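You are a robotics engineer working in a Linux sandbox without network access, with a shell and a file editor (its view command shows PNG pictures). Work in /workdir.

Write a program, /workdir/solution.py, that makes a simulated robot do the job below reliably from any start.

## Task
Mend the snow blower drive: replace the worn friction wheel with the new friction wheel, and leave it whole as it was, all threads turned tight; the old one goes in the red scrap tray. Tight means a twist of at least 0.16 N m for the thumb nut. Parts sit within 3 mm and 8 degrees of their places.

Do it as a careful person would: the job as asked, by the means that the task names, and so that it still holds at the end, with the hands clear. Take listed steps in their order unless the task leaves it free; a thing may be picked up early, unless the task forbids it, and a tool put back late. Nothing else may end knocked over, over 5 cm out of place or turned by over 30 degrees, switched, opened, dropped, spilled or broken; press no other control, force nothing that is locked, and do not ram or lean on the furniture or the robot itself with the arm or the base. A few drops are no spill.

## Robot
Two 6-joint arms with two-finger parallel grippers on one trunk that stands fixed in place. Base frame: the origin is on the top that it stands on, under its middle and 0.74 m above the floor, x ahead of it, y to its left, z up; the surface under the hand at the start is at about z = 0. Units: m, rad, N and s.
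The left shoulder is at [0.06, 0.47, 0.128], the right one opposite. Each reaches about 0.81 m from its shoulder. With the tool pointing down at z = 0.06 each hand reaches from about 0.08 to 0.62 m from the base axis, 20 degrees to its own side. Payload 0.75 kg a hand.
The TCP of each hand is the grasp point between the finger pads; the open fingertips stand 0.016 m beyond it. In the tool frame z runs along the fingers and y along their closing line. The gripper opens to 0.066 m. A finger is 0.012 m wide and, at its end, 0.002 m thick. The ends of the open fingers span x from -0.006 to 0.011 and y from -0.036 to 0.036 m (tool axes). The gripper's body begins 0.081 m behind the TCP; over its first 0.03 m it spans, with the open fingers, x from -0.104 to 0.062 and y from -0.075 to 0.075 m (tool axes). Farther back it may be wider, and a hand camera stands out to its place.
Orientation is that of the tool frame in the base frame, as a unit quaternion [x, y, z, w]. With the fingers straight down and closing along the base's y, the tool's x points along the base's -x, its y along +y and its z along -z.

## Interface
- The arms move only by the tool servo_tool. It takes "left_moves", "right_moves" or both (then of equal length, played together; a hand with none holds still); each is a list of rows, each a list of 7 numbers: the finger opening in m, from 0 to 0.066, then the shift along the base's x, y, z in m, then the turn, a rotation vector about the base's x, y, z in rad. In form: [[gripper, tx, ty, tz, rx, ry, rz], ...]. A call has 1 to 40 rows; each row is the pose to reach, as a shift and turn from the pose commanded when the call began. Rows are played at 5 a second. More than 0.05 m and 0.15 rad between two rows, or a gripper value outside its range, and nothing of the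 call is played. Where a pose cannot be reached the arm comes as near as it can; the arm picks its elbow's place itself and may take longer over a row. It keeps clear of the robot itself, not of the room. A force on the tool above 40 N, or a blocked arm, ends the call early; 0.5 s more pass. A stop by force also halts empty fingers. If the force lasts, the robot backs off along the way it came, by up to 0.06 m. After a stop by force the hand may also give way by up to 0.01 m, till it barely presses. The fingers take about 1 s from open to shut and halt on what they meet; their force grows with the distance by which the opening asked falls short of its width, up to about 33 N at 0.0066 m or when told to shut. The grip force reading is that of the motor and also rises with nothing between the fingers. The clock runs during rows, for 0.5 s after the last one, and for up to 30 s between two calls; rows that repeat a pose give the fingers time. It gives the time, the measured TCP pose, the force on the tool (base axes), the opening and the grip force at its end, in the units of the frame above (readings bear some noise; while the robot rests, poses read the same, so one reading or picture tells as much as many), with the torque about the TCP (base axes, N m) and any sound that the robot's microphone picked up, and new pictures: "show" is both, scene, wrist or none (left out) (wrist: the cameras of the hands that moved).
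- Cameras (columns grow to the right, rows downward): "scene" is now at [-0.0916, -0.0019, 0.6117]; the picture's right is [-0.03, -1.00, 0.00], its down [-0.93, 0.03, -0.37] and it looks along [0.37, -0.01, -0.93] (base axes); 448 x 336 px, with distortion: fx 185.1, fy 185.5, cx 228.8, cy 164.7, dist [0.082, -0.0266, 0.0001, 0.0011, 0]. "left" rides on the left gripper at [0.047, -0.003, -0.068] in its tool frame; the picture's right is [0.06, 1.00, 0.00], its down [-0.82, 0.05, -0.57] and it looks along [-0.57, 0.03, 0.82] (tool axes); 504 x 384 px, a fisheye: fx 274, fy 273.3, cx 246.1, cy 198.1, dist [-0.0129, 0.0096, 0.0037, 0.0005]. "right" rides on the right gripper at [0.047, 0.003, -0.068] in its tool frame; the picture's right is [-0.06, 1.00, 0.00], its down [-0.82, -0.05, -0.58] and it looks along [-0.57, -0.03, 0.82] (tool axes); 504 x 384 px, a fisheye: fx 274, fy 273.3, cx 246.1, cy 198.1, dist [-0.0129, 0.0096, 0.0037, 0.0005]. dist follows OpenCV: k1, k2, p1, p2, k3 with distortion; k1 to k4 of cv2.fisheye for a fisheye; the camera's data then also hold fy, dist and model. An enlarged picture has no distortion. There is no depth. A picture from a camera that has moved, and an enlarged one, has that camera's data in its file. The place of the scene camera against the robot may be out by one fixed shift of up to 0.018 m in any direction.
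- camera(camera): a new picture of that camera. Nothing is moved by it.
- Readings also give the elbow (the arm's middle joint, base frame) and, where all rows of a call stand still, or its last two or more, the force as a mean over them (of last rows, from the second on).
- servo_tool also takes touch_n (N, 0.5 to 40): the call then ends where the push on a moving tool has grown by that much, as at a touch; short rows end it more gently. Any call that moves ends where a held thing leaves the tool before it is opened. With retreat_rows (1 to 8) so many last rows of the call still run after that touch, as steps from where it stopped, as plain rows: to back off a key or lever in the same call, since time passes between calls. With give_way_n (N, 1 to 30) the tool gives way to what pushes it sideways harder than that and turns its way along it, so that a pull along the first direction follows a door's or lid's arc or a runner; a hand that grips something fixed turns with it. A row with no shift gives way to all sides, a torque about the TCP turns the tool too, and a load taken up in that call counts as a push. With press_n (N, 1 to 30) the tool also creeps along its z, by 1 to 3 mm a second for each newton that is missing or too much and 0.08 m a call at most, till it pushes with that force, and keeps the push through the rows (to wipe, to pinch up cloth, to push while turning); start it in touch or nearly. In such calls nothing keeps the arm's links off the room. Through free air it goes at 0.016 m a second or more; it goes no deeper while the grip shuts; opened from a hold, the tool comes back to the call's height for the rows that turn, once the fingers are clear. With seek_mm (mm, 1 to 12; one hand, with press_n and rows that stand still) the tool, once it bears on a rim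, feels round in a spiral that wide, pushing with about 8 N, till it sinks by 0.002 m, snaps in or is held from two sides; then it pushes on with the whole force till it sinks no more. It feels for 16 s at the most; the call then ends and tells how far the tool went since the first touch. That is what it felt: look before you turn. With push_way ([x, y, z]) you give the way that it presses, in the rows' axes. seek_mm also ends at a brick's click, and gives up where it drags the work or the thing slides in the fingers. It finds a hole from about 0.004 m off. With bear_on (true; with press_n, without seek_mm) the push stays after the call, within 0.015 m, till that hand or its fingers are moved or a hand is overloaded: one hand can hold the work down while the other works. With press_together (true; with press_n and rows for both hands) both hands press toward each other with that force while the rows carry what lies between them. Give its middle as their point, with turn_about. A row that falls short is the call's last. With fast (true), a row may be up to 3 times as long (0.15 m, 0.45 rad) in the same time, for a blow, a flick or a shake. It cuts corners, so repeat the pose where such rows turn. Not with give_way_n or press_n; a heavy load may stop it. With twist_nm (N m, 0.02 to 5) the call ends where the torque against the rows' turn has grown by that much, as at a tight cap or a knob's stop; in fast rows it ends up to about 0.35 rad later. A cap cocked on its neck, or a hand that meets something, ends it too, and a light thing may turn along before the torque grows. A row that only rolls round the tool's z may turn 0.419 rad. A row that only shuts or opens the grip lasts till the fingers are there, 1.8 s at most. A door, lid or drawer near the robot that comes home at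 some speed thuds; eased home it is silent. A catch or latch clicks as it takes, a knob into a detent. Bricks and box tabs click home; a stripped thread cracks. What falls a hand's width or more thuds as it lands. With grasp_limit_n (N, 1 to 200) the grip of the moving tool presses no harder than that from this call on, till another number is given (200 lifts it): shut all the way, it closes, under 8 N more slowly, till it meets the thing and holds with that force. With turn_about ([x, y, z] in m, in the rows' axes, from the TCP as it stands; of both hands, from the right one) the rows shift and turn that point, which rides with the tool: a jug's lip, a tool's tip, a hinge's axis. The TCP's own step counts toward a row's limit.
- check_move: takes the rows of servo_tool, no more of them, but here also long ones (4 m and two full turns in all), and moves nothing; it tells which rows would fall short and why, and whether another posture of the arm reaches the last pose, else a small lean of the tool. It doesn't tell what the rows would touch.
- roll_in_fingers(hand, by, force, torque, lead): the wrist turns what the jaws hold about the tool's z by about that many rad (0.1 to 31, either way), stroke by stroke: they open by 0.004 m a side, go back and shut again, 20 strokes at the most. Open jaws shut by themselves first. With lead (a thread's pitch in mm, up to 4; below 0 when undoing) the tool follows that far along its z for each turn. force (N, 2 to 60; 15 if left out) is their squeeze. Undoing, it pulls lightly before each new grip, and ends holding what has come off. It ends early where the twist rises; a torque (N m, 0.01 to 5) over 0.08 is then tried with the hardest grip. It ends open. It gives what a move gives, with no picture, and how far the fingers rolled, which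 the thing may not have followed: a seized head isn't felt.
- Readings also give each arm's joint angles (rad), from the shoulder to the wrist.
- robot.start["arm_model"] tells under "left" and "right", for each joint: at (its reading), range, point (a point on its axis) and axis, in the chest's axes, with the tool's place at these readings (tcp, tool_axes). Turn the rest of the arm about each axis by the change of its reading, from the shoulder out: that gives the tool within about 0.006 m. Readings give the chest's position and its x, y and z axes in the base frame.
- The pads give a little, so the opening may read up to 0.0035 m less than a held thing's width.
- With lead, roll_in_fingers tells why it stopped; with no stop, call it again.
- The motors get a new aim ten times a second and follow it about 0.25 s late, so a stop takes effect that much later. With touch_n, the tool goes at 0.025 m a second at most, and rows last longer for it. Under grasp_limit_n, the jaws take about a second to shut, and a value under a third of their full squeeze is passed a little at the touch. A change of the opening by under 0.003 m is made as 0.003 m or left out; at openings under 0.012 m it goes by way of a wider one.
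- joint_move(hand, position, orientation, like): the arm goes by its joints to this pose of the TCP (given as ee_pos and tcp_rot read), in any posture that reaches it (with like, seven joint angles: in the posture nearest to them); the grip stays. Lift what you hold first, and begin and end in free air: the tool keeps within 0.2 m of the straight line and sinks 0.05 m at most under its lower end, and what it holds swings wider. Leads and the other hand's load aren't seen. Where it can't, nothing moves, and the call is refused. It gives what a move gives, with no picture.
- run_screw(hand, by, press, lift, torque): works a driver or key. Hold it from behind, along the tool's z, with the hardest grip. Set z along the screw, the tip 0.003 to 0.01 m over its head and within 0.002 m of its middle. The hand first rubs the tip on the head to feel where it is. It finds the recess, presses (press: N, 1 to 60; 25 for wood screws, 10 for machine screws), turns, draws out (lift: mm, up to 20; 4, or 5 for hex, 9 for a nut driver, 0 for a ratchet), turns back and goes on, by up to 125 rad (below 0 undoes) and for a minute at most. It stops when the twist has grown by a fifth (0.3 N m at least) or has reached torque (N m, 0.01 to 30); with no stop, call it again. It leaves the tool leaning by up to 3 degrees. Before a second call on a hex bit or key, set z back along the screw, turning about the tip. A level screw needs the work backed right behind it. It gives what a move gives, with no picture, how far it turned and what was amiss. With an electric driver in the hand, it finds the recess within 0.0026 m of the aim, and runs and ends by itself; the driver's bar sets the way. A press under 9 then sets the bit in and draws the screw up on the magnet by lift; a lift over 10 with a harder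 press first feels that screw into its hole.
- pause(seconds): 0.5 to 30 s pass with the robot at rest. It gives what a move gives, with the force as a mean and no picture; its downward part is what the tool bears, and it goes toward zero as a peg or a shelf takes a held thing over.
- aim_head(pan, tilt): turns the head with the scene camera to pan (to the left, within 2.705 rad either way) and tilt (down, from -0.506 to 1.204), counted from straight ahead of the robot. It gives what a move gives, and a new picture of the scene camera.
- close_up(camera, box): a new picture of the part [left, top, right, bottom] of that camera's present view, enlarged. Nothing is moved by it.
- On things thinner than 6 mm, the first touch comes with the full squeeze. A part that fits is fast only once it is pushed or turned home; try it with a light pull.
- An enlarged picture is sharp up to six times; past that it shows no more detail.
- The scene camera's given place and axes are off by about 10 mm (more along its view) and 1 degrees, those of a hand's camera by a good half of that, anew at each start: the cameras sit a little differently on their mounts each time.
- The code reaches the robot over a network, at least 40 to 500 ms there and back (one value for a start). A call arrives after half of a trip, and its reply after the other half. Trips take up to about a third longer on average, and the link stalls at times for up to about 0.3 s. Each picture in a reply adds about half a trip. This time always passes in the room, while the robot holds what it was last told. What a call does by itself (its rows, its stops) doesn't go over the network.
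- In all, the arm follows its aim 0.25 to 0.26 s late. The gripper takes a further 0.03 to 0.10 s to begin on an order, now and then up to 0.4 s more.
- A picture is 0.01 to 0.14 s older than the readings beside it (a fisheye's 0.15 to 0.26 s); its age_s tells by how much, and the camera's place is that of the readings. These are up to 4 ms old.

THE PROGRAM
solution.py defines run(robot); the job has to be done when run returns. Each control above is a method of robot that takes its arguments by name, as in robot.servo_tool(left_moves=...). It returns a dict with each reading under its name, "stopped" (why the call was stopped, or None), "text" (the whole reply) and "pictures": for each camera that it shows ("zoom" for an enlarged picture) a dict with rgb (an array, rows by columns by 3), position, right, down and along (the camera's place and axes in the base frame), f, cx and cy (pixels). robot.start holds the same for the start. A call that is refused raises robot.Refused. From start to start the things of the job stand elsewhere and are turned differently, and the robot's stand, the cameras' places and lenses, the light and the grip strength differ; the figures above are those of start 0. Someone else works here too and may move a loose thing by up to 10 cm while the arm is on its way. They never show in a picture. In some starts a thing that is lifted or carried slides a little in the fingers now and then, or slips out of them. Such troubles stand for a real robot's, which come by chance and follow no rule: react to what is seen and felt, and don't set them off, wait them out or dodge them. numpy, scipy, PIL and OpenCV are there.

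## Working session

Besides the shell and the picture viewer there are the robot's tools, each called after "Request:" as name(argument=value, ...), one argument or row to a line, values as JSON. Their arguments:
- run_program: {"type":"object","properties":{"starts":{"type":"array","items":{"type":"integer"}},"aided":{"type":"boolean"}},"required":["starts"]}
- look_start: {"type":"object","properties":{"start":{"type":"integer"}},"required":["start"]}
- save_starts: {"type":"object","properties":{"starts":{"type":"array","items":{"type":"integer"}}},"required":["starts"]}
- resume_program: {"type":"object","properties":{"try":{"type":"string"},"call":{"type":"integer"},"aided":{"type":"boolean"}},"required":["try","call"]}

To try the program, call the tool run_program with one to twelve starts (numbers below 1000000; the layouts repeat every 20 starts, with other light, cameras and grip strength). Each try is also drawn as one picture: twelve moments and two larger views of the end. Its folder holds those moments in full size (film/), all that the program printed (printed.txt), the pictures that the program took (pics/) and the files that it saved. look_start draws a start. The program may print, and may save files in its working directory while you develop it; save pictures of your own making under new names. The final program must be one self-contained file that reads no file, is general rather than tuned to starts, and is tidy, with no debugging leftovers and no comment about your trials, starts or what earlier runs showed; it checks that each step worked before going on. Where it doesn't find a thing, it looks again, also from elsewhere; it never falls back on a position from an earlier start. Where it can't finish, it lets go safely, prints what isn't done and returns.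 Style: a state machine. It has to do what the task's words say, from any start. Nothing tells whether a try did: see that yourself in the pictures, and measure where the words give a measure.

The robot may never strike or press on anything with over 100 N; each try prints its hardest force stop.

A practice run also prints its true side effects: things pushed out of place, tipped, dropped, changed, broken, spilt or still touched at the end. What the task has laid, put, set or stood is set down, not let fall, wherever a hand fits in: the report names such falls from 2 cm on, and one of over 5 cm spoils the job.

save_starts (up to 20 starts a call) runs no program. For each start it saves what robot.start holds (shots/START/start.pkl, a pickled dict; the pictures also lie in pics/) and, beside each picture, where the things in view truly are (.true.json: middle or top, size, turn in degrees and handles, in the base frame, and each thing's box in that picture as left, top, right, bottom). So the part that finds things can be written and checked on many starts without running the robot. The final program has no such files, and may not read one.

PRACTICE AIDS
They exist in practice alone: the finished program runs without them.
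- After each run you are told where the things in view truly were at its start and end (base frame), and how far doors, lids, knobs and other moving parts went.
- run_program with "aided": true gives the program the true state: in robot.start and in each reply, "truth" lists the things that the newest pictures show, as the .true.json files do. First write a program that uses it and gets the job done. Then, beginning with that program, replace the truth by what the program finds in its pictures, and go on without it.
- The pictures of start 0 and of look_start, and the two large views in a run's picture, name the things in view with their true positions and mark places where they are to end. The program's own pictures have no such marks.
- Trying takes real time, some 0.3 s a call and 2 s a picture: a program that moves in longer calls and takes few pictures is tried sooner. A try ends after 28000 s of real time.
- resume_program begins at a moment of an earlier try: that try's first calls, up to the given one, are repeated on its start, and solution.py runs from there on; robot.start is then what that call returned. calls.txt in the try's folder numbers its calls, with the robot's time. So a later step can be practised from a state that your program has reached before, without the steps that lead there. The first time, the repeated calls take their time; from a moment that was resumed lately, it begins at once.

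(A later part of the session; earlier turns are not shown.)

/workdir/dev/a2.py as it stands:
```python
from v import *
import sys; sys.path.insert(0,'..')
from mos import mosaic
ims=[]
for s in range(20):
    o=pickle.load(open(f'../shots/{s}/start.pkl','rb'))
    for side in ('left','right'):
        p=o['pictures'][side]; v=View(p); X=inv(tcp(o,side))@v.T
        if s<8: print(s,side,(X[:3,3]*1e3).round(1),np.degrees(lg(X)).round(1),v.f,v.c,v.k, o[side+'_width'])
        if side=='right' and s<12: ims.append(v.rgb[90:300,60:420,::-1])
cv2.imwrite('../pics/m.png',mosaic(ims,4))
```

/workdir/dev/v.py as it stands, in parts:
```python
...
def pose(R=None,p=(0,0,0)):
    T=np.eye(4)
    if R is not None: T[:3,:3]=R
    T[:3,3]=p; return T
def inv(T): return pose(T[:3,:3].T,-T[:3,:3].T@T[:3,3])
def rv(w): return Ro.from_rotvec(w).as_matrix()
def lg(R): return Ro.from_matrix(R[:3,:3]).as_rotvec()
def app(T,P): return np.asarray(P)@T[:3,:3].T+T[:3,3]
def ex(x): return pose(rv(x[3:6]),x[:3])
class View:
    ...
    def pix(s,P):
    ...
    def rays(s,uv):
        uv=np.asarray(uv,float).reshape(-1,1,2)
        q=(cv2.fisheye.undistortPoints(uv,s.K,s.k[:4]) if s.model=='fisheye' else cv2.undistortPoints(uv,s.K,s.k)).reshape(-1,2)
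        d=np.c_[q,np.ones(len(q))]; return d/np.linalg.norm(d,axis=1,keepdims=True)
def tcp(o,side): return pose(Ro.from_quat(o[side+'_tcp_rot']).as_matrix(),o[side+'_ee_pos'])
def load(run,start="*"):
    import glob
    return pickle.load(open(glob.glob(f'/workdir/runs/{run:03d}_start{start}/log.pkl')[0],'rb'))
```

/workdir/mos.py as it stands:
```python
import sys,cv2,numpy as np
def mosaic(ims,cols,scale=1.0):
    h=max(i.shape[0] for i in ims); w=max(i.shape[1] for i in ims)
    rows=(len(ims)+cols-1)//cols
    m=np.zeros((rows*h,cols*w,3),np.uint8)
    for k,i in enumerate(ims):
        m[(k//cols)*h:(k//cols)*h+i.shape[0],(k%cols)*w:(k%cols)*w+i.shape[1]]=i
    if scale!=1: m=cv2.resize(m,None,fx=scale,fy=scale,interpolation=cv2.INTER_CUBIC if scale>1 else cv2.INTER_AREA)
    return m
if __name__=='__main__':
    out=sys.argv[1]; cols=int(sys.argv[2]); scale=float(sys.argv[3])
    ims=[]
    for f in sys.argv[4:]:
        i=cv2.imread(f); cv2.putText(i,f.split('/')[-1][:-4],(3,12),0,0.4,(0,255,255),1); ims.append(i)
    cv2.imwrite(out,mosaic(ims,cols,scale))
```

View /workdir/pics/m.png

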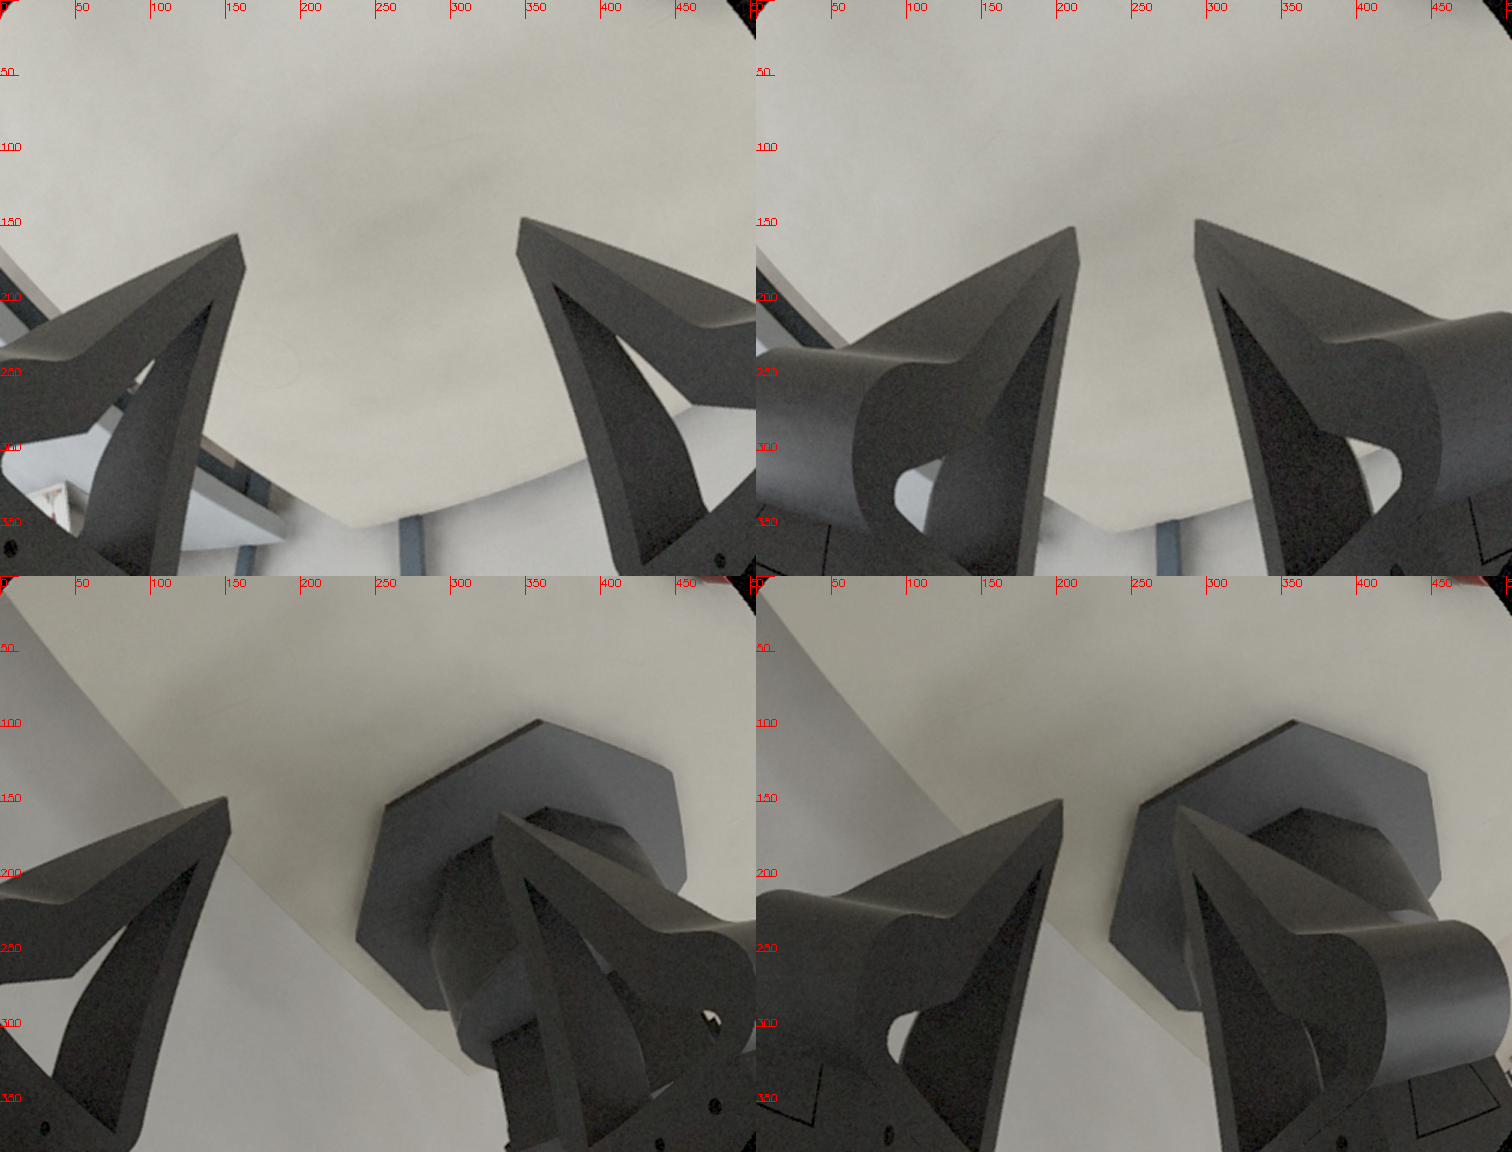

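```bash
cd /workdir/dev; cat >> v.py <<'E'

def channel(v,name):
    c=v.__dict__.setdefault('ch',{})
    if name not in c:
        im=cv2.GaussianBlur(v.rgb.astype(np.float32),(0,0),0.7); r,g,b=im[...,0],im[...,1],im[...,2]; s=r+g+b
        if name=='lum': x=np.sqrt(s/3+4)/6
        elif name=='red': x=(r-g)/(s+90)*2.5
        elif name=='blue': x=(b-r)/(s+90)*2.5
        elif name=='gold': x=(g-b)/(s+90)*3.5
        c[name]=x
    return c[name]
def probe(v,uv,n,name,sign,reach,thr=0.03):
    """offset along n of the strongest edge; sign +1: channel falls along n"""
    t=np.arange(-reach-1.5,reach+1.6,0.5)
    q=(uv[:,None]+n[:,None]*t[:,None]).astype(np.float32)
    p=cv2.remap(channel(v,name),q[...,0],q[...,1],cv2.INTER_LINEAR,borderMode=cv2.BORDER_REPLICATE)
    d=(p[:,:-4]-p[:,4:])/2; d=d*sign if sign else np.abs(d); t=t[2:-2]
    k=np.argmax((d*(1-0.4*(t/reach)**2))[:,1:-1],1)+1; i=np.arange(len(k))
    a,b,c=d[i,k-1],d[i,k],d[i,k+1]
    ok=(b>thr)&(b>=a)&(b>=c)
    off=t[k]+0.25*(a-c)/np.minimum(a-2*b+c,-1e-6)
    return off,b,ok
E
cat > fing.py <<'E'
from v import *
from scipy.sparse import lil_matrix
NOM={}
data=[]
import glob
sets={}
for f in sorted(glob.glob('../shots/*/start.pkl')):
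    s=int(f.split('/')[-2]); o=pickle.load(open(f,'rb'))
    for side in ('left','right'):
        v=View(o['pictures'][side]); NOM.setdefault(side,[]).append(inv(tcp(o,side))@v.T)
        data.append(((s,side),v,o[side+'_width']))
for side in NOM:
    a=np.array(NOM[side]); NOM[side]=pose(Ro.from_matrix(a[:,:3,:3]).mean().as_matrix(),a[:,:3,3].mean(0)); print(side,NOM[side][:3,3],lg(NOM[side]))
for s in (12,14,2):
    L=load(5,s)
    for i in (5,9,11,13,6,14): data.append(((s,'right'),View(list(L[i][2]['pictures'].values())[0]),L[i if L[i][0]=='servo_tool' else i-1][2]['right_width']))
keys=sorted(set(d[0] for d in data)); ki={k:i for i,k in enumerate(keys)}
g=np.array([0.0095,0.016,-0.002,0.016,-0.006,0.028,0.018,0.002,0.0])
def segs(g,w):
    xa,za,xb,zb,xc,xd,yd,t,y0=g
    out=[]
    for sg in (-1,1):
        m=lambda x,y,z:np.array([x,sg*(w/2+y0+y),z])
        A,B,C,A2,D=m(xa,0,za),m(xb,0,zb),m(xc,0,-0.035),m(xa,t,za),m(xd,yd,-0.012)
        out+=[(D,A2,sg,25),(A,B,sg,6),(B,C,sg,25)]
    return out
def pts(g,w):
    P=[];Tn=[];S=[]
    for a,b,sg,n in segs(g,w):
        u=np.linspace(0.2,0.8,n) if n<10 else np.linspace(0.06,0.94,n)
        P.append(a+(b-a)*u[:,None]); Tn.append(np.tile((b-a)/np.linalg.norm(b-a),(n,1))); S+=[sg]*n
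    return np.vstack(P),np.vstack(Tn),np.array(S)
def proj(v,X,g,w):
    P,Tn,S=pts(g,w); Xi=inv(X); uv=v.pix(app(Xi,P)); t=v.pix(app(Xi,P+1e-4*Tn))-uv; t/=np.linalg.norm(t,axis=1,keepdims=True)
    return uv,np.c_[t[:,1],-t[:,0]]*-S[:,None]
X=np.zeros((len(keys),6))
def cam(k,x): return NOM[k[1]]@ex(x)
v=View(load(5,14)[5][2]['pictures']['right']); N=NOM['right']
for uv,sg in (((158,156),-1),((163,177),-1),((121,365),-1),((347,145),1),((344,168),1),((408,360),1)):
    d=N[:3,:3]@v.rays([uv])[0]; print((N[:3,3]+d*(sg*0.033-N[1,3])/d[1]))
first=True
for reach in (20,14,8,5,3,2,2):
    M=[]
    for k,v,w in data:
        uv,n=proj(v,cam(k,X[ki[k]]),g,w); sc=v.f[0]/274
        off,st,ok=probe(v,uv,n,'lum',-1,reach*sc,0.08); ok&=(uv>4).all(1)&(uv[:,0]<500)&(uv[:,1]<v.rgb.shape[0]-4)
        M.append((uv+n*off[:,None],ok))
    def res(z):
        gg=z[:9]; XX=z[9:].reshape(-1,6); r=[]
        for (k,v,w),(m,ok) in zip(data,M):
            uv,n=proj(v,cam(k,XX[ki[k]]),gg,w); e=((uv-m)*n).sum(1)*ok/(0.15*reach); r.append(np.sign(e)*np.sqrt(np.log1p(e*e)))
        r.append((XX/[.003,.003,.003,.007,.007,.007]).ravel()); r.append((gg-[0.0095,0.016,-0.002,0.016,-0.006,0.028,0.018,0.002,0.0])/[.01,.01,.01,.01,.01,.01,.01,.0003,.0005]); r.append([(gg[1]-gg[3])/.001])
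        return np.concatenate(r)
    z=np.r_[g,X.ravel()]; n=len(res(z)); sp=lil_matrix((n,len(z)),dtype=int); sp[:,:9]=1; m=112
    for j,(k,v,w) in enumerate(data): sp[j*m:(j+1)*m,9+6*ki[k]:15+6*ki[k]]=1
    for j in range(X.size): sp[len(data)*m+j,9+j]=1
    from scipy.optimize._numdiff import approx_derivative, group_columns
    gr=group_columns(sp)
    for it in range(6):
        J=approx_derivative(res,z,method='2-point',abs_step=1e-6,sparsity=(sp,gr)).toarray(); z=z-np.linalg.solve(J.T@J,J.T@res(z))*0.7
    g=z[:9]; X=z[9:].reshape(-1,6); r=res(z)[:len(data)*m]
    print(reach,(g*1e3).round(2),'med',np.median(np.abs(r[r!=0]))*0.15*reach,(r!=0).mean())
print((X[:,:3].mean(0)*1e3),X[:,:3].std(0)*1e3,np.degrees(X[:,3:].mean(0)),np.degrees(X[:,3:].std(0)))
for k in keys[:8]+[(12,'right'),(14,'right'),(2,'right')]: print(k,(X[ki[k],:3]*1e3).round(1),np.degrees(X[ki[k],3:]).round(2))
pickle.dump({k:cam(k,X[ki[k]]) for k in keys},open('mounts.pkl','wb'))
E
python3 fing.py
```

```text
left [ 0.047  -0.0028 -0.069 ] [-0.4895 -0.4618  1.4596]
right [ 0.0471  0.0028 -0.0686] [-0.4688 -0.4982  1.575 ]
[ 0.0054 -0.033   0.0213]
[-0.0039 -0.033   0.0213]
[-0.0176 -0.033  -0.0478]
[0.0118 0.033  0.0085]
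[0.0033 0.033  0.0086]
[-0.0066  0.033  -0.0532]
20 [  7.68  21.87  -2.24  19.86 -11.78  17.79   6.84   1.89   1.65] med 0.5206956584704449 0.6848830049261084
14 [  8.05  20.49  -2.45  20.67 -11.99  16.36   9.3    1.27   1.72] med 0.2616021070411304 0.9139470443349754
8 [  8.29  20.02  -2.24  20.25 -11.79  16.1   10.18   0.88   1.59] med 0.19656875078695812 0.9111761083743842
5 [  8.36  19.68  -2.17  19.88 -11.73  15.89  10.5    0.67   1.48] med 0.1571445079442281 0.8830049261083743
3 [  8.14  18.93  -2.33  19.11 -11.8   15.37  10.66   0.7    1.36] med 0.12229542812062469 0.8243534482758621
2 [  7.54  17.88  -2.91  18.04 -12.27  14.42  10.54   0.66   1.31] med 0.10087770432259079 0.7467672413793104
2 [  7.53  17.89  -2.9   18.05 -12.23  14.44  10.55   0.77   1.28] med 0.10003983023253703 0.7406096059113301
[ 0.5639  1.9808 -0.5086] [2.5027 4.2692 5.7652] [0.1042 0.1625 0.1905] [0.4867 0.6197 0.5503]
(0, 'left') [-1.4  1.   5.1] [ 0.17 -1.06  0.59]
(0, 'right') [ 3.1  6.  -2.2] [-0.22  1.74  1.23]
(1, 'left') [ 3.3 -4.1 -0.5] [ 0.68  0.75 -0.61]
(1, 'right') [ 2.4  1.2 -4.5] [0.76 1.4  0.13]
(2, 'left') [ -1.9  11.1 -12.3] [-0.5  -0.1  -0.52]
(2, 'right') [-0.4  1.5  7.7] [ 0.32 -0.07  0.18]
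(3, 'left') [-0.5  0.2  1.8] [ 0.2  -0.57  0.31]
(3, 'right') [-0.   9.7 -2.8] [-0.1  -0.66  0.74]
(12, 'right') [-2.7  6.1 -2. ] [ 0.12 -0.32 -0.28]
(14, 'right') [-2.   1.  -0.5] [ 0.43 -0.35  0.18]
(2, 'right') [-0.4  1.5  7.7] [ 0.32 -0.07  0.18]
```

```bash
cd /workdir/dev; python3 - <<'E'
s=open('fing.py').read()
s=s.replace("for reach in (20,14,8,5,3,2,2):","for reach in (25,20,14,10,8,5,4,3,2,2):")
s=s.replace("e=((uv-m)*n).sum(1)*ok/(0.15*reach); r.append(np.sign(e)*np.sqrt(np.log1p(e*e)))","e=((uv-m)*n).sum(1)*ok/(0.15*reach)/(v.f[0]/274); r.append(e)")
s=s.replace("J=approx_derivative(res,z,method='2-point',abs_step=1e-6,sparsity=(sp,gr)).toarray(); z=z-np.linalg.solve(J.T@J,J.T@res(z))*0.7","J=approx_derivative(res,z,method='2-point',abs_step=1e-6,sparsity=(sp,gr)).toarray(); r=res(z); W=np.ones(len(r)); W[:len(data)*m]=1/(1+(r[:len(data)*m]/(2 if it else 6))**2); z=z-np.linalg.solve((J.T*W)@J,(J.T*W)@r)")
s=s.replace("[.003,.003,.003,.007,.007,.007]","[.003,.003,.004,.005,.005,.005]").replace(".0003,.0005]",".0003,.0002]")
s+='''
import sys; sys.path.insert(0,'..')
from mos import mosaic
ims=[]
for j,(k,v,w) in enumerate(data):
    e=r[j*m:(j+1)*m]*0.3
    print(k,w,'%.2f %.2f'%((e!=0).mean(),np.sqrt(np.mean(e[e!=0]**2))),end=' | ')
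    if j in (0,1,4,7,44,45):
        im=v.rgb[...,::-1].copy(); uv,n=proj(v,cam(k,X[ki[k]]),g,w)
        for u in uv: cv2.circle(im,tuple(np.round(u*16).astype(int)),12,(0,255,0),-1,cv2.LINE_AA,4)
        ims.append(im)
cv2.imwrite('../pics/m.png',mosaic(ims,3))
'''
open('fing.py','w').write(s)
E
python3 fing.py | tail -n +9
```

```text
25 [  7.53  21.6   -2.53  18.87 -11.92  16.69  11.67   1.82   1.37] med 0.6786879761590728 0.7563115763546798
20 [  7.6   20.65  -2.86  20.78 -12.31  15.87   9.97   1.46   1.67] med 0.36675099078587076 0.9508928571428571
14 [  7.65  20.2   -2.93  20.56 -12.29  15.57  10.21   1.2    1.68] med 0.30057513034286265 0.9542795566502463
10 [  7.62  20.38  -2.95  20.53 -12.38  15.53  10.19   0.92   1.7 ] med 0.2624851018628789 0.9441194581280788
8 [  7.67  20.3   -2.93  20.44 -12.4   15.55  10.05   0.73   1.69] med 0.23394582443053846 0.9398091133004927
5 [  7.84  20.07  -2.79  20.19 -12.29  15.58  10.09   0.5    1.62] med 0.17764020460268784 0.9057881773399015
4 [  7.95  19.82  -2.62  19.96 -12.13  15.59  10.21   0.47   1.51] med 0.15249933250945902 0.8840825123152709
3 [  8.12  19.35  -2.34  19.51 -11.8   15.59  10.45   0.62   1.33] med 0.1362314978087722 0.8485221674876847
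2 [  8.12  19.21  -2.24  19.32 -11.71  15.52  10.73   0.8    1.26] med 0.10595660943184822 0.7673953201970444
2 [  8.2   19.02  -2.14  19.14 -11.56  15.49  10.88   0.79   1.19] med 0.10416122791209209 0.7758620689655172
[ 0.2498 -0.0028 -0.0045] [2.3831 4.0041 7.1948] [0.0135 0.0824 0.1426] [0.5016 0.6517 0.5157]
(0, 'left') [-1.2 -0.4  5.7] [ 0.05 -1.15  0.59]
(0, 'right') [ 3.1  4.6 -1.5] [-0.29  1.73  1.24]
(1, 'left') [ 3.3 -5.6  0.2] [ 0.52  0.75 -0.61]
(1, 'right') [ 2.3 -0.3 -3.8] [0.6  1.37 0.12]
(2, 'left') [-2.4 -4.  -3.1] [ 0.4  -1.02 -0.51]
(2, 'right') [-0.8 -0.   8.4] [0.1  0.17 0.23]
(3, 'left') [-0.5 -1.4  2.5] [-0.01 -0.55  0.29]
(3, 'right') [-1.4  6.9  1.2] [-0.31 -0.41  0.53]
(12, 'right') [-2.8  4.5 -1.3] [-0.07 -0.24 -0.27]
(14, 'right') [-2.2 -0.5  0.3] [ 0.24 -0.24  0.21]
(2, 'right') [-0.8 -0.   8.4] [0.1  0.17 0.23]
(0, 'left') 0.0661 0.85 0.20 | (0, 'right') 0.0661 0.88 0.14 | (1, 'left') 0.0661 0.88 0.14 | (1, 'right') 0.0661 0.85 0.15 | (10, 'left') 0.0659 0.67 0.22 | (10, 'right') 0.0659 0.87 0.14 | (11, 'left') 0.0659 0.86 0.22 | (11, 'right') 0.0659 0.94 0.15 | (12, 'left') 0.0659 0.81 0.20 | (12, 'right') 0.0659 0.78 0.29 | (13, 'left') 0.0659 0.88 0.13 | (13, 'right') 0.0659 0.92 0.15 | (14, 'left') 0.0659 0.85 0.16 | (14, 'right') 0.0659 0.92 0.20 | (15, 'left') 0.0661 0.83 0.22 | (15, 'right') 0.0661 0.71 0.34 | (16, 'left') 0.066 0.90 0.24 | (16, 'right') 0.066 0.93 0.19 | (17, 'left') 0.066 0.80 0.23 | (17, 'right') 0.066 0.95 0.20 | (18, 'left') 0.0659 0.28 0.41 | (18, 'right') 0.0659 0.84 0.25 | (19, 'left') 0.066 0.86 0.22 | (19, 'right') 0.066 0.93 0.16 | (2, 'left') 0.066 0.89 0.22 | (2, 'right') 0.066 0.81 0.31 | (3, 'left') 0.0661 0.77 0.18 | (3, 'right') 0.0661 0.51 0.28 | (4, 'left') 0.0659 0.52 0.41 | (4, 'right') 0.0659 0.84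 0.12 | (5, 'left') 0.0659 0.80 0.16 | (5, 'right') 0.0659 0.81 0.15 | (6, 'left') 0.066 0.87 0.19 | (6, 'right') 0.066 0.78 0.58 | (7, 'left') 0.0661 0.82 0.17 | (7, 'right') 0.0661 0.88 0.12 | (8, 'left') 0.066 0.67 0.14 | (8, 'right') 0.066 0.88 0.13 | (9, 'left') 0.066 0.89 0.17 | (9, 'right') 0.066 0.90 0.11 | (12, 'right') 0.0659 0.90 0.20 | (12, 'right') 0.05 0.72 0.47 | (12, 'right') 0.0401 0.67 0.48 | (12, 'right') 0.027 0.52 0.48 | (12, 'right') 0.0659 0.76 0.37 | (12, 'right') 0.027 0.68 0.73 | (14, 'right') 0.0659 0.88 0.19 | (14, 'right') 0.05 0.73 0.47 | (14, 'right') 0.04 0.67 0.54 | (14, 'right') 0.027 0.50 0.45 | (14, 'right') 0.0659 0.72 0.34 | (14, 'right') 0.027 0.58 0.68 | (2, 'right') 0.066 0.86 0.32 | (2, 'right') 0.05 0.72 0.35 | (2, 'right') 0.0401 0.68 0.50 | (2, 'right') 0.0269 0.60 0.60 | (2, 'right') 0.066 0.56 0.53 | (2, 'right') 0.0269 0.65 0.82 | 
```

View /workdir/pics/m.png

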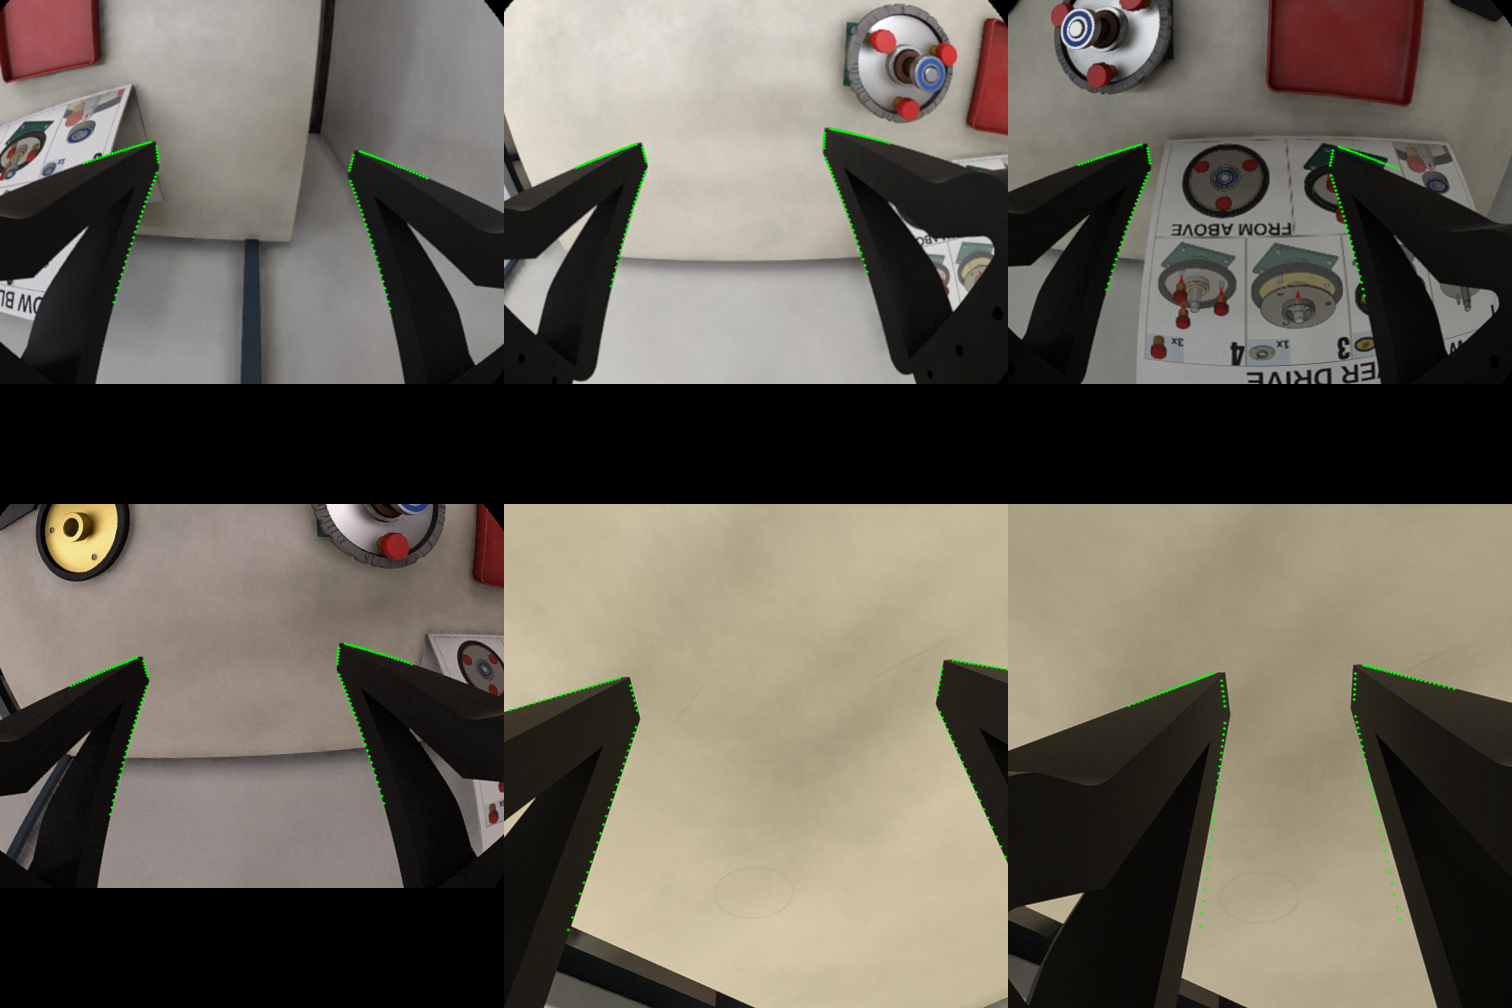

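```bash
cd /workdir/dev; python3 - <<'E'
s=open('fing.py').read()
s=s.replace("g=np.array([0.0095,0.016,-0.002,0.016,-0.006,0.028,0.018,0.002,0.0])","G0=np.array([0.008,0.016,-0.002,0.016,-0.012,0.018,0.014,0.001,0.0,0.003,0.0]); g=G0.copy()")
s=s.replace("xa,za,xb,zb,xc,xd,yd,t,y0=g","xa,za,xb,zb,xc,xd,yd,t,y0,yc,yb=g").replace("m(xb,0,zb),m(xc,0,-0.035)","m(xb,yb,zb),m(xc,yc,-0.045)").replace("m(xd,yd,-0.012)","m(xd,yd,-0.02)")
s=s.replace("z[:9]","z[:11]").replace("z[9:]","z[11:]").replace("sp[:,:9]","sp[:,:11]").replace("9+6*ki[k]:15+6*ki[k]","11+6*ki[k]:17+6*ki[k]").replace("+j,9+j]","+j,11+j]")
s=s.replace("(gg-[0.0095,0.016,-0.002,0.016,-0.006,0.028,0.018,0.002,0.0])/[.01,.01,.01,.01,.01,.01,.01,.0003,.0002]","(gg-G0)/[.01,.01,.01,.01,.01,.01,.01,.0005,.0005,.01,.001]").replace("[.003,.003,.004,.005,.005,.005]","[.003,.003,.006,.008,.008,.008]")
s=s.replace("reach*sc,0.08)","reach*sc,0.06)")
open('fing.py','w').write(s)
E
python3 fing.py | tail -n +15
```

```text
4 [  9.16  15.23  -0.53  14.97 -22.43  16.28  16.73   1.43   0.06   6.01  -0.13] med 0.09370072579210321 0.9185652709359606
3 [  9.13  15.23  -0.54  14.99 -22.43  16.26  16.77   1.53   0.06   6.01  -0.13] med 0.09178318401137228 0.9013238916256158
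2 [  9.11  15.24  -0.54  15.01 -22.48  16.23  16.88   1.61   0.05   6.03  -0.12] med 0.08192498685366657 0.8552955665024631
2 [  9.12  15.21  -0.48  14.9  -22.43  16.25  16.8    1.6    0.07   6.01  -0.16] med 0.08133529884991798 0.854679802955665
[ 0.2306 -0.0165 -0.107 ] [2.9411 3.9549 5.9599] [-0.0091  0.1034  0.1214] [0.3039 0.4262 0.4088]
(0, 'left') [-2.6  0.7  5.3] [ 0.39 -0.29  0.79]
(0, 'right') [ 5.   5.5 -1.9] [-0.06  0.62  0.95]
(1, 'left') [ 3.4 -5.6 -0.6] [ 0.06  0.69 -0.62]
(1, 'right') [ 4.2 -0.2 -4.4] [ 0.32  0.33 -0.09]
(2, 'left') [-4.6 -4.1 -3.7] [-0.12  0.19 -0.36]
(2, 'right') [-0.3  0.7  8. ] [ 0.22 -0.1   0.15]
(3, 'left') [-1.4 -0.6  1.9] [ 0.11 -0.02  0.43]
(3, 'right') [ 1.3  9.4 -3. ] [ 0.09 -1.37  0.51]
(12, 'right') [-3.1  5.3 -1.9] [ 0.04 -0.11 -0.3 ]
(14, 'right') [-2.2 -0.3 -0.3] [-0.06 -0.23  0.19]
(2, 'right') [-0.3  0.7  8. ] [ 0.22 -0.1   0.15]
(0, 'left') 0.0661 0.89 0.16 | (0, 'right') 0.0661 0.91 0.10 | (1, 'left') 0.0661 0.82 0.16 | (1, 'right') 0.0661 0.91 0.11 | (10, 'left') 0.0659 0.78 0.15 | (10, 'right') 0.0659 0.87 0.12 | (11, 'left') 0.0659 0.85 0.16 | (11, 'right') 0.0659 0.90 0.10 | (12, 'left') 0.0659 0.89 0.16 | (12, 'right') 0.0659 0.84 0.30 | (13, 'left') 0.0659 0.89 0.19 | (13, 'right') 0.0659 0.90 0.11 | (14, 'left') 0.0659 0.88 0.14 | (14, 'right') 0.0659 0.94 0.18 | (15, 'left') 0.0661 0.88 0.17 | (15, 'right') 0.0661 0.83 0.14 | (16, 'left') 0.066 0.90 0.16 | (16, 'right') 0.066 0.89 0.11 | (17, 'left') 0.066 0.85 0.15 | (17, 'right') 0.066 0.96 0.11 | (18, 'left') 0.0659 0.88 0.17 | (18, 'right') 0.0659 0.94 0.10 | (19, 'left') 0.066 0.80 0.16 | (19, 'right') 0.066 0.94 0.11 | (2, 'left') 0.066 0.88 0.16 | (2, 'right') 0.066 0.88 0.24 | (3, 'left') 0.0661 0.82 0.17 | (3, 'right') 0.0661 0.54 0.31 | (4, 'left') 0.0659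 0.78 0.17 | (4, 'right') 0.0659 0.80 0.12 | (5, 'left') 0.0659 0.90 0.15 | (5, 'right') 0.0659 0.88 0.14 | (6, 'left') 0.066 0.84 0.17 | (6, 'right') 0.066 0.93 0.12 | (7, 'left') 0.0661 0.87 0.17 | (7, 'right') 0.0661 0.87 0.15 | (8, 'left') 0.066 0.79 0.18 | (8, 'right') 0.066 0.96 0.10 | (9, 'left') 0.066 0.91 0.18 | (9, 'right') 0.066 0.90 0.12 | (12, 'right') 0.0659 0.95 0.20 | (12, 'right') 0.05 0.88 0.15 | (12, 'right') 0.0401 0.89 0.17 | (12, 'right') 0.027 0.88 0.17 | (12, 'right') 0.0659 0.54 0.38 | (12, 'right') 0.027 0.93 0.36 | (14, 'right') 0.0659 0.90 0.16 | (14, 'right') 0.05 0.88 0.13 | (14, 'right') 0.04 0.83 0.14 | (14, 'right') 0.027 0.87 0.17 | (14, 'right') 0.0659 0.57 0.36 | (14, 'right') 0.027 0.88 0.39 | (2, 'right') 0.066 0.94 0.15 | (2, 'right') 0.05 0.88 0.16 | (2, 'right') 0.0401 0.92 0.15 | (2, 'right') 0.0269 0.87 0.27 | (2, 'right') 0.066 0.46 0.41 | (2, 'right') 0.0269 0.85 0.33 | 
```

```bash
cd /workdir/dev; cat >> v.py <<'E'

FA,FA2,FB,FC,FD=[np.array(p)/1e3 for p in ((9.1,0,15.2),(9.1,1.6,15.2),(-0.5,0,14.9),(-22.4,6.05,-45),(16.25,16.85,-20))]
def behind_fingers(Pt,eye,w,margin=0.012):
    d=Pt-eye; d/=np.linalg.norm(d,axis=1,keepdims=True); out=np.zeros(len(d),bool)
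    for sg in (-1,1):
        m=lambda p:(p+[0,w/2,0])*[1,sg,1]-eye
        hid=np.ones(len(d),bool)
        for a,b in ((FD,FA2),(FA,FB),(FB,FC)):
            n=np.cross(m(a),m(b)); n*=np.sign(n@m(np.array([0.003,0.012,-0.015])))/np.linalg.norm(n)
            hid&=d@n>-margin
        out|=hid
    return out
def hidden(P,eye,solids,eps=0.0002):
    out=np.zeros(len(P),bool); d=eye-P; dz=np.where(np.abs(d[:,2])<1e-9,1e-9,d[:,2])
    for x,y,r0,r1,z0,z1 in solids:
        ta,tb=(z0+eps-P[:,2])/dz,(z1-eps-P[:,2])/dz
        t0,t1=np.clip(np.minimum(ta,tb),0,1),np.clip(np.maximum(ta,tb),0,1)
        q=P[:,:2]-(x,y); tm=np.clip(-(q*d[:,:2]).sum(1)/((d[:,:2]**2).sum(1)+1e-12),t0,t1)
        rad=lambda t:np.linalg.norm(q+d[:,:2]*t[:,None],axis=1)
        out|=(t1>t0)&(rad(tm)<r1-eps)&(np.maximum(rad(t0),rad(t1))>r0+eps*(r0>0)-1e-9)
    return out
def ringpts(x,y,z,r,n):
    a=np.arange(n)*2*np.pi/n; u=np.c_[np.cos(a),np.sin(a),np.zeros(n)]
    return np.array([x,y,z])+r*u,u
def proj_edges(v,Tco,P,U):
    uv=v.pix(app(Tco,P)); t=v.pix(app(Tco,P+1e-4*np.c_[-U[:,1],U[:,0],U[:,2]]))-uv; o=v.pix(app(Tco,P+1e-4*U))-uv
    n=np.c_[t[:,1],-t[:,0]]; n/=np.linalg.norm(n,axis=1,keepdims=True); n*=np.sign((n*o).sum(1))[:,None]
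    return uv,n
E
cat > geo.py <<'E'
from v import *
import sys; sys.path.insert(0,'..')
from mos import mosaic
from scipy.sparse import lil_matrix
mounts=pickle.load(open('mounts.pkl','rb'))
ST=[(0.05*np.cos(a),0.05*np.sin(a)) for a in np.radians([0,120,240])]
def bundle(data,G,fixed,model,reaches,show,prior=(0.01,0.06)):
    names=[k for k in G if k not in fixed]; G=dict(G); X=np.zeros((len(data),6))
    for reach,use in reaches:
        M=[]
        for j,d in enumerate(data):
            v=d['v']; rings,solids=model(G,d); Tco=d['T']@ex(X[j]); eye=inv(Tco)[:3,3]; m=[]
            for i,(x,y,z,r,ch,sg,lev) in enumerate(rings):
                if lev>use: continue
                P,U=ringpts(x,y,z,r,int(np.clip(r*3000,24,120))); uv,n=proj_edges(v,Tco,P,U)
                ok=~hidden(P,eye,solids)&~behind_fingers(app(d['mount']@Tco,P),d['mount'][:3,3],d['w'])&(uv>4).all(1)&(uv[:,0]<v.rgb.shape[1]-4)&(uv[:,1]<v.rgb.shape[0]-4)&(app(Tco,P)[:,2]>0.01)
                if ok.sum()<3: continue
                sc=v.f[0]/274
                off,st,k=probe(v,uv[ok],n[ok],ch,sg,max(2,reach*sc),0.02); idx=np.flatnonzero(ok)[k]
                m.append((i,U[idx],uv[idx]+n[idx]*off[k,None],n[idx]))
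            M.append(m)
        def resj(j,G,x):
            d=data[j]; rings,_=model(G,d); Tco=d['T']@ex(x); r=[np.zeros(0)]
            for i,U,q,n in M[j]:
                xx,y,z,rr=rings[i][:4]; r.append(((d['v'].pix(app(Tco,np.array([xx,y,z])+rr*U))-q)*n).sum(1)/(d['v'].f[0]/274))
            return np.concatenate(r)
        free=names if reach<=3 else []
        for it in range(4):
            N=len(free)+X.size; H=np.zeros((N,N)); b=np.zeros(N)
            for j in range(len(data)):
                r=resj(j,G,X[j]); J=np.zeros((len(r),N))
                for a,k in enumerate(free): J[:,a]=(resj(j,{**G,k:G[k]+1e-6},X[j])-r)/1e-6
                for a in range(6): J[:,len(free)+6*j+a]=(resj(j,G,X[j]+1e-6*np.eye(6)[a])-r)/1e-6
                s=0.2*reach*(2 if it==0 else 1); W=1/(1+(r/s)**2)/s**2/4; H+=(J.T*W)@J; b+=(J.T*W)@r
            pw=np.r_[np.full(len(free),1/.002**2),np.tile([1/prior[0]**2]*3+[1/prior[1]**2]*3,len(data))]
            dx=-np.linalg.solve(H+np.diag(pw),b+pw*np.r_[np.zeros(len(free)),X.ravel()])
            for a,k in enumerate(free): G[k]+=dx[a]
            X+=dx[len(free):].reshape(-1,6)
        print(reach,'med',[round(float(np.median(np.abs(resj(j,G,X[j])))),2) for j in range(len(data))])
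    print({k:round(float(x)*1e3,2) for k,x in G.items()})
    ims=[]
    for j in show:
        d=data[j]; v=d['v']; im=v.rgb[...,::-1].copy(); rings,solids=model(G,d); Tco=d['T']@ex(X[j])
        for x,y,z,r,*_ in rings:
            P,U=ringpts(x,y,z,r,int(np.clip(r*2000,24,120))); ok=~hidden(P,inv(Tco)[:3,3],solids)&~behind_fingers(app(d['mount']@Tco,P),d['mount'][:3,3],d['w'])
            for u in v.pix(app(Tco,P[ok])): 
                if np.abs(u).max()<2000: cv2.circle(im,tuple(np.round(u*16).astype(int)),12,(0,255,0),-1,cv2.LINE_AA,4)
        ims.append(im)
    if ims: cv2.imwrite('../pics/m.png',mosaic(ims,3))
    for j,d in enumerate(data): d['Tfit']=d['T']@ex(X[j])
    return G
NOM={'left':pose(rv([-0.4895,-0.4618,1.4596]),[0.047,-0.0028,-0.069]),'right':pose(rv([-0.4688,-0.4982,1.575]),[0.0471,0.0028,-0.0686])}
def item(L,i,s,side,To):
    v=View(list(L[i][2]['pictures'].values())[0]); j=i
    while side+'_width' not in L[j][2]: j-=1
    m=mounts[(s,side)]; G=v.T@inv(NOM[side])
    return dict(v=v,mount=m,w=L[j][2][side+'_width'],G=G,T=inv(G@m)@To,To=To,o=L[j][2])
if __name__=='__main__':
    G=dict(bo=17.6,bi=12.2,bz=117,br=20,nr=13.1,nz=88.5,nz0=76,pr=61.5,pz=56,cr=24,cz=69,hr=19,hz=74,hb=11.5,sr=7.5,sz=119,sc=50)
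    G={k:x/1e3 for k,x in G.items()}
    def model(G,d):
        rings=[(0,0,G['bz'],G['bo'],'blue',1,0),(0,0,G['bz'],G['bi'],'blue',-1,1),(0,0,G['pz'],G['pr'],'lum',1,0),(0,0,G['bz']-.0005,G['br'],'lum',0,2),
          (0,0,G['cz']-.0005,G['cr'],'lum',0,2),(0,0,G['hz'],G['hr'],'red',1,2),(0,0,G['hz'],G['hb'],'lum',0,2),(0,0,G['sz'],G['sr'],'lum',0,2)]
        solids=[(0,0,0,G['br']-.0003,.105,G['bz']),(0,0,0,.0085,.05,G['sz']-.001),(0,0,0,.0105,.05,.105),(0,0,0,G['cr'],.05,G['cz']-.0005),(0,0,0,G['hr'],.05,G['hz']),(0,0,.064,.0755,.05,.066)]
        for x,y in ST:
            x*=G['sc']/.05; y*=G['sc']/.05
            rings+=[(x,y,G['nz'],G['nr'],'red',1,0),(x,y,G['nz0'],G['nr'],'red',1,1)]; solids+=[(x,y,0,G['nr'],G['nz0'],G['nz']),(x,y,0,.008,.056,.08)]
        return rings,solids
    data=[]
    for s in (14,2,12):
        L=load(5,s); c=[t for t in L[0][2]['truth'] if t['name']=='ball bearing'][0]['centre']
        for i in (21,22,24,25,27,28,30,31,33,34,36,37): data.append(item(L,i,s,'right',pose(None,[c[0],c[1],0])))
    G=bundle(data,G,('bz','sc'),model,[(25,0),(16,0),(10,1),(6,1),(4,1),(3,1),(3,2),(2,2),(1.5,2),(1,2)],[0,1,5,7,11,15])
    for d in data:
        Gt=d['To']@inv(d['Tfit'])@inv(d['mount']); print(((Gt-d['G'])[:3,3]*1e3).round(1),np.degrees(lg(Gt@inv(d['G']))).round(2),d['o']['right_joint angles'])
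E
time python3 geo.py
```

```text
25 med [1.14, 1.44, 1.38, 1.56, 1.29, 1.07, 2.02, 2.19, 1.09, 0.76, 2.6, 2.45, 1.21, 1.5, 1.39, 1.22, 1.35, 0.87, 0.87, 0.8, 1.32, 2.11, 1.35, 1.27, 1.69, 1.88, 1.32, 1.23, 2.94, 2.02, 8.31, 7.34, 2.9, 2.75, 1.95, 1.27]
16 med [0.84, 0.81, 0.8, 0.79, 1.04, 0.86, 0.93, 0.96, 0.7, 0.55, 1.29, 0.79, 0.82, 0.72, 0.87, 0.66, 1.02, 0.67, 0.6, 0.55, 0.71, 0.84, 1.05, 0.64, 0.9, 0.79, 0.74, 0.66, 0.99, 0.73, 1.17, 2.22, 1.16, 1.37, 1.13, 0.73]
10 med [0.74, 0.61, 0.67, 0.56, 0.83, 0.75, 0.61, 0.58, 0.66, 0.49, 0.94, 0.7, 0.66, 0.61, 0.7, 0.53, 0.86, 0.59, 0.55, 0.36, 0.61, 0.45, 0.86, 0.51, 0.81, 0.62, 0.63, 0.49, 0.8, 0.54, 0.62, 1.04, 0.55, 0.76, 0.91, 0.61]
6 med [0.63, 0.54, 0.54, 0.51, 0.72, 0.66, 0.57, 0.44, 0.59, 0.36, 0.84, 0.58, 0.59, 0.56, 0.58, 0.52, 0.76, 0.53, 0.47, 0.31, 0.54, 0.39, 0.79, 0.41, 0.72, 0.55, 0.47, 0.51, 0.71, 0.45, 0.52, 0.68, 0.49, 0.44, 0.8, 0.51]
4 med [0.58, 0.49, 0.51, 0.46, 0.53, 0.58, 0.55, 0.31, 0.5, 0.26, 0.64, 0.47, 0.52, 0.49, 0.5, 0.5, 0.63, 0.46, 0.44, 0.26, 0.5, 0.31, 0.52, 0.28, 0.59, 0.53, 0.38, 0.46, 0.55, 0.4, 0.42, 0.45, 0.45, 0.35, 0.71, 0.49]
3 med [0.23, 0.09, 0.23, 0.13, 0.21, 0.15, 0.19, 0.14, 0.21, 0.14, 0.22, 0.13, 0.19, 0.09, 0.22, 0.09, 0.28, 0.18, 0.17, 0.17, 0.18, 0.14, 0.2, 0.18, 0.23, 0.09, 0.19, 0.07, 0.28, 0.13, 0.17, 0.3, 0.18, 0.09, 0.22, 0.15]
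3 med [0.25, 0.17, 0.33, 0.18, 0.39, 0.31, 0.26, 0.17, 0.24, 0.17, 0.24, 0.2, 0.27, 0.18, 0.3, 0.18, 0.3, 0.36, 0.23, 0.2, 0.23, 0.18, 0.27, 0.34, 0.28, 0.14, 0.27, 0.14, 0.39, 0.25, 0.27, 0.19, 0.26, 0.15, 0.29, 0.2]
2 med [0.22, 0.11, 0.26, 0.13, 0.31, 0.16, 0.21, 0.12, 0.2, 0.12, 0.24, 0.11, 0.2, 0.11, 0.22, 0.13, 0.26, 0.2, 0.18, 0.16, 0.17, 0.15, 0.23, 0.22, 0.24, 0.1, 0.24, 0.12, 0.31, 0.15, 0.24, 0.14, 0.23, 0.11, 0.28, 0.12]
1.5 med [0.22, 0.09, 0.27, 0.11, 0.37, 0.12, 0.19, 0.13, 0.21, 0.12, 0.29, 0.09, 0.19, 0.1, 0.23, 0.1, 0.24, 0.17, 0.16, 0.13, 0.17, 0.13, 0.23, 0.16, 0.22, 0.07, 0.24, 0.09, 0.34, 0.12, 0.22, 0.12, 0.22, 0.11, 0.26, 0.1]
1 med [0.21, 0.08, 0.24, 0.09, 0.33, 0.09, 0.19, 0.1, 0.2, 0.09, 0.31, 0.08, 0.19, 0.07, 0.25, 0.09, 0.22, 0.13, 0.16, 0.12, 0.17, 0.11, 0.2, 0.12, 0.24, 0.06, 0.24, 0.07, 0.32, 0.09, 0.22, 0.11, 0.23, 0.07, 0.29, 0.08]
{'bo': 17.08, 'bi': 12.01, 'bz': 117.0, 'br': 20.01, 'nr': 12.85, 'nz': 87.57, 'nz0': 75.92, 'pr': 61.52, 'pz': 56.05, 'cr': 25.38, 'cz': 69.27, 'hr': 20.18, 'hz': 72.69, 'hb': 11.43, 'sr': 7.0, 'sz': 119.29, 'sc': 50.0}
[ 3.8 -1.9 -3.4] [-1.11 -1.22  5.55] [1.127, 0.368, 0.0, 1.302, -0.003, 1.482, 1.124]
[ 3.5 -2.  -3.4] [-1.24 -1.06  5.43] [1.127, 0.368, 0.0, 1.302, -0.003, 1.482, 1.124]
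[ 2.4 -0.8 -3.4] [-1.33 -0.93  4.9 ] [1.035, 0.353, 0.0, 1.309, 0.017, 1.508, -0.538]
[ 2.8 -1.4 -3. ] [-1.32 -0.9   5.21] [1.035, 0.353, 0.0, 1.309, 0.017, 1.508, -0.538]
[ 2.9 -0.6 -3.3] [-0.01  0.3   4.64] [1.033, 0.78, 0.0, 0.717, 0.11, 2.039, 0.255]
[ 2.8 -0.9 -2.7] [-0.1   0.31  4.66] [1.033, 0.78, 0.0, 0.717, 0.11, 2.039, 0.255]
[ 2.4 -0.2 -2.7] [-2.66 -2.7   5.25] [1.129, 0.155, 0.0, 1.744, -0.208, 0.796, 0.435]
[ 2.5 -0.3 -2.9] [-2.78 -2.6   5.38] [1.129, 0.155, 0.0, 1.744, -0.208, 0.796, 0.435]
[ 3.8 -1.3  0.2] [-2.68  0.15  4.84] [1.26, 0.585, 0.0, 1.068, -0.457, 1.733, 2.019]
[ 3.6 -1.3  0.1] [-2.71  0.3   4.09] [1.26, 0.585, 0.0, 1.068, -0.457, 1.733, 2.019]
[ 0.3 -1.8 -4.4] [-0.15 -2.11  5.32] [0.909, 0.377, 0.0, 1.375, 0.408, 1.37, -1.468]
[ 0.5 -1.7 -4.6] [-0.18 -2.07  5.3 ] [0.909, 0.377, 0.0, 1.375, 0.408, 1.37, -1.468]
[-1.4  2.3 -2.6] [0.98 0.41 2.41] [1.127, 0.377, 0.0, 1.283, -0.005, 1.484, 1.126]
[-1.8  2.2 -2.4] [0.9  0.48 2.36] [1.127, 0.377, 0.0, 1.283, -0.005, 1.484, 1.126]
[-2.7  3.5 -2.3] [0.93 0.4  2.11] [1.035, 0.354, 0.0, 1.309, 0.016, 1.51, -0.532]
[-2.3  3.  -2.1] [0.92 0.45 2.26] [1.035, 0.354, 0.0, 1.309, 0.016, 1.51, -0.532]
[-1.8  2.5 -3.5] [1.68 1.2  2.3 ] [1.035, 0.789, 0.0, 0.7, 0.105, 2.047, 0.258]
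[-1.9  2.2 -3.1] [1.68 1.17 1.93] [1.035, 0.789, 0.0, 0.7, 0.105, 2.047, 0.258]
[-1.5  2.4 -1.4] [ 0.   -0.42  2.23] [1.122, 0.15, 0.0, 1.745, -0.199, 0.794, 0.422]
[-1.4  2.3 -1.5] [-0.06 -0.38  2.35] [1.122, 0.15, 0.0, 1.745, -0.199, 0.794, 0.422]
[-1.6  0.6 -3.7] [-0.11  1.39  2.67] [1.26, 0.59, 0.0, 1.054, -0.463, 1.742, 2.009]
[-1.7  0.6 -3.8] [-0.12  1.52  2.09] [1.26, 0.59, 0.0, 1.054, -0.463, 1.742, 2.009]
[-1.7  3.  -0.3] [ 1.4  -0.52  2.05] [0.906, 0.382, 0.0, 1.37, 0.412, 1.372, -1.473]
[-1.8  3.1 -0.6] [ 1.38 -0.81  2.2 ] [0.906, 0.382, 0.0, 1.37, 0.412, 1.372, -1.473]
[-4.3  4.9 -1.4] [ 2.55 -0.12 -6.02] [1.031, 0.464, 0.0, 1.148, -0.003, 1.538, 1.033]
[-4.7  5.  -1.2] [ 2.46 -0.01 -6.26] [1.031, 0.464, 0.0, 1.148, -0.003, 1.538, 1.033]
[-4.6  6.1 -1.5] [ 2.14 -0.34 -6.39] [0.948, 0.461, 0.0, 1.152, 0.016, 1.573, -0.625]
[-4.3  5.5 -1.3] [ 2.12 -0.31 -6.07] [0.948, 0.461, 0.0, 1.152, 0.016, 1.573, -0.625]
[-1.5  8.8  5.8] [ 3.03 -2.78 -5.59] [0.956, 0.976, 0.0, 0.335, 0.068, 2.194, 0.096]
[-2.5  7.6  4.4] [ 2.65 -2.68 -5.78] [0.956, 0.976, 0.0, 0.335, 0.068, 2.194, 0.096]
[-4.8  4.8  2.4] [ 4.52  2.08 -5.1 ] [1.021, 0.197, 0.0, 1.688, -0.173, 0.756, 0.232]
[-4.6  4.5  2.4] [ 4.45  2.2  -4.89] [1.021, 0.197, 0.0, 1.688, -0.173, 0.756, 0.232]
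[-4.8  3.1 -4.1] [ 4.37 -1.94 -4.11] [1.182, 0.677, 0.0, 0.911, -0.517, 1.785, 1.824]
[-5.   3.2 -4. ] [ 4.33 -1.85 -4.34] [1.182, 0.677, 0.0, 0.911, -0.517, 1.785, 1.824]
[-2.9  5.   1.1] [ 0.11  1.21 -6.54] [0.808, 0.473, 0.0, 1.223, 0.454, 1.449, -1.625]
[-2.7  5.   0.8] [ 0.21  1.29 -6.41] [0.808, 0.473, 0.0, 1.223, 0.454, 1.449, -1.625]
real	0m8.587s
user	0m14.328s
sys	0m0.116s
```

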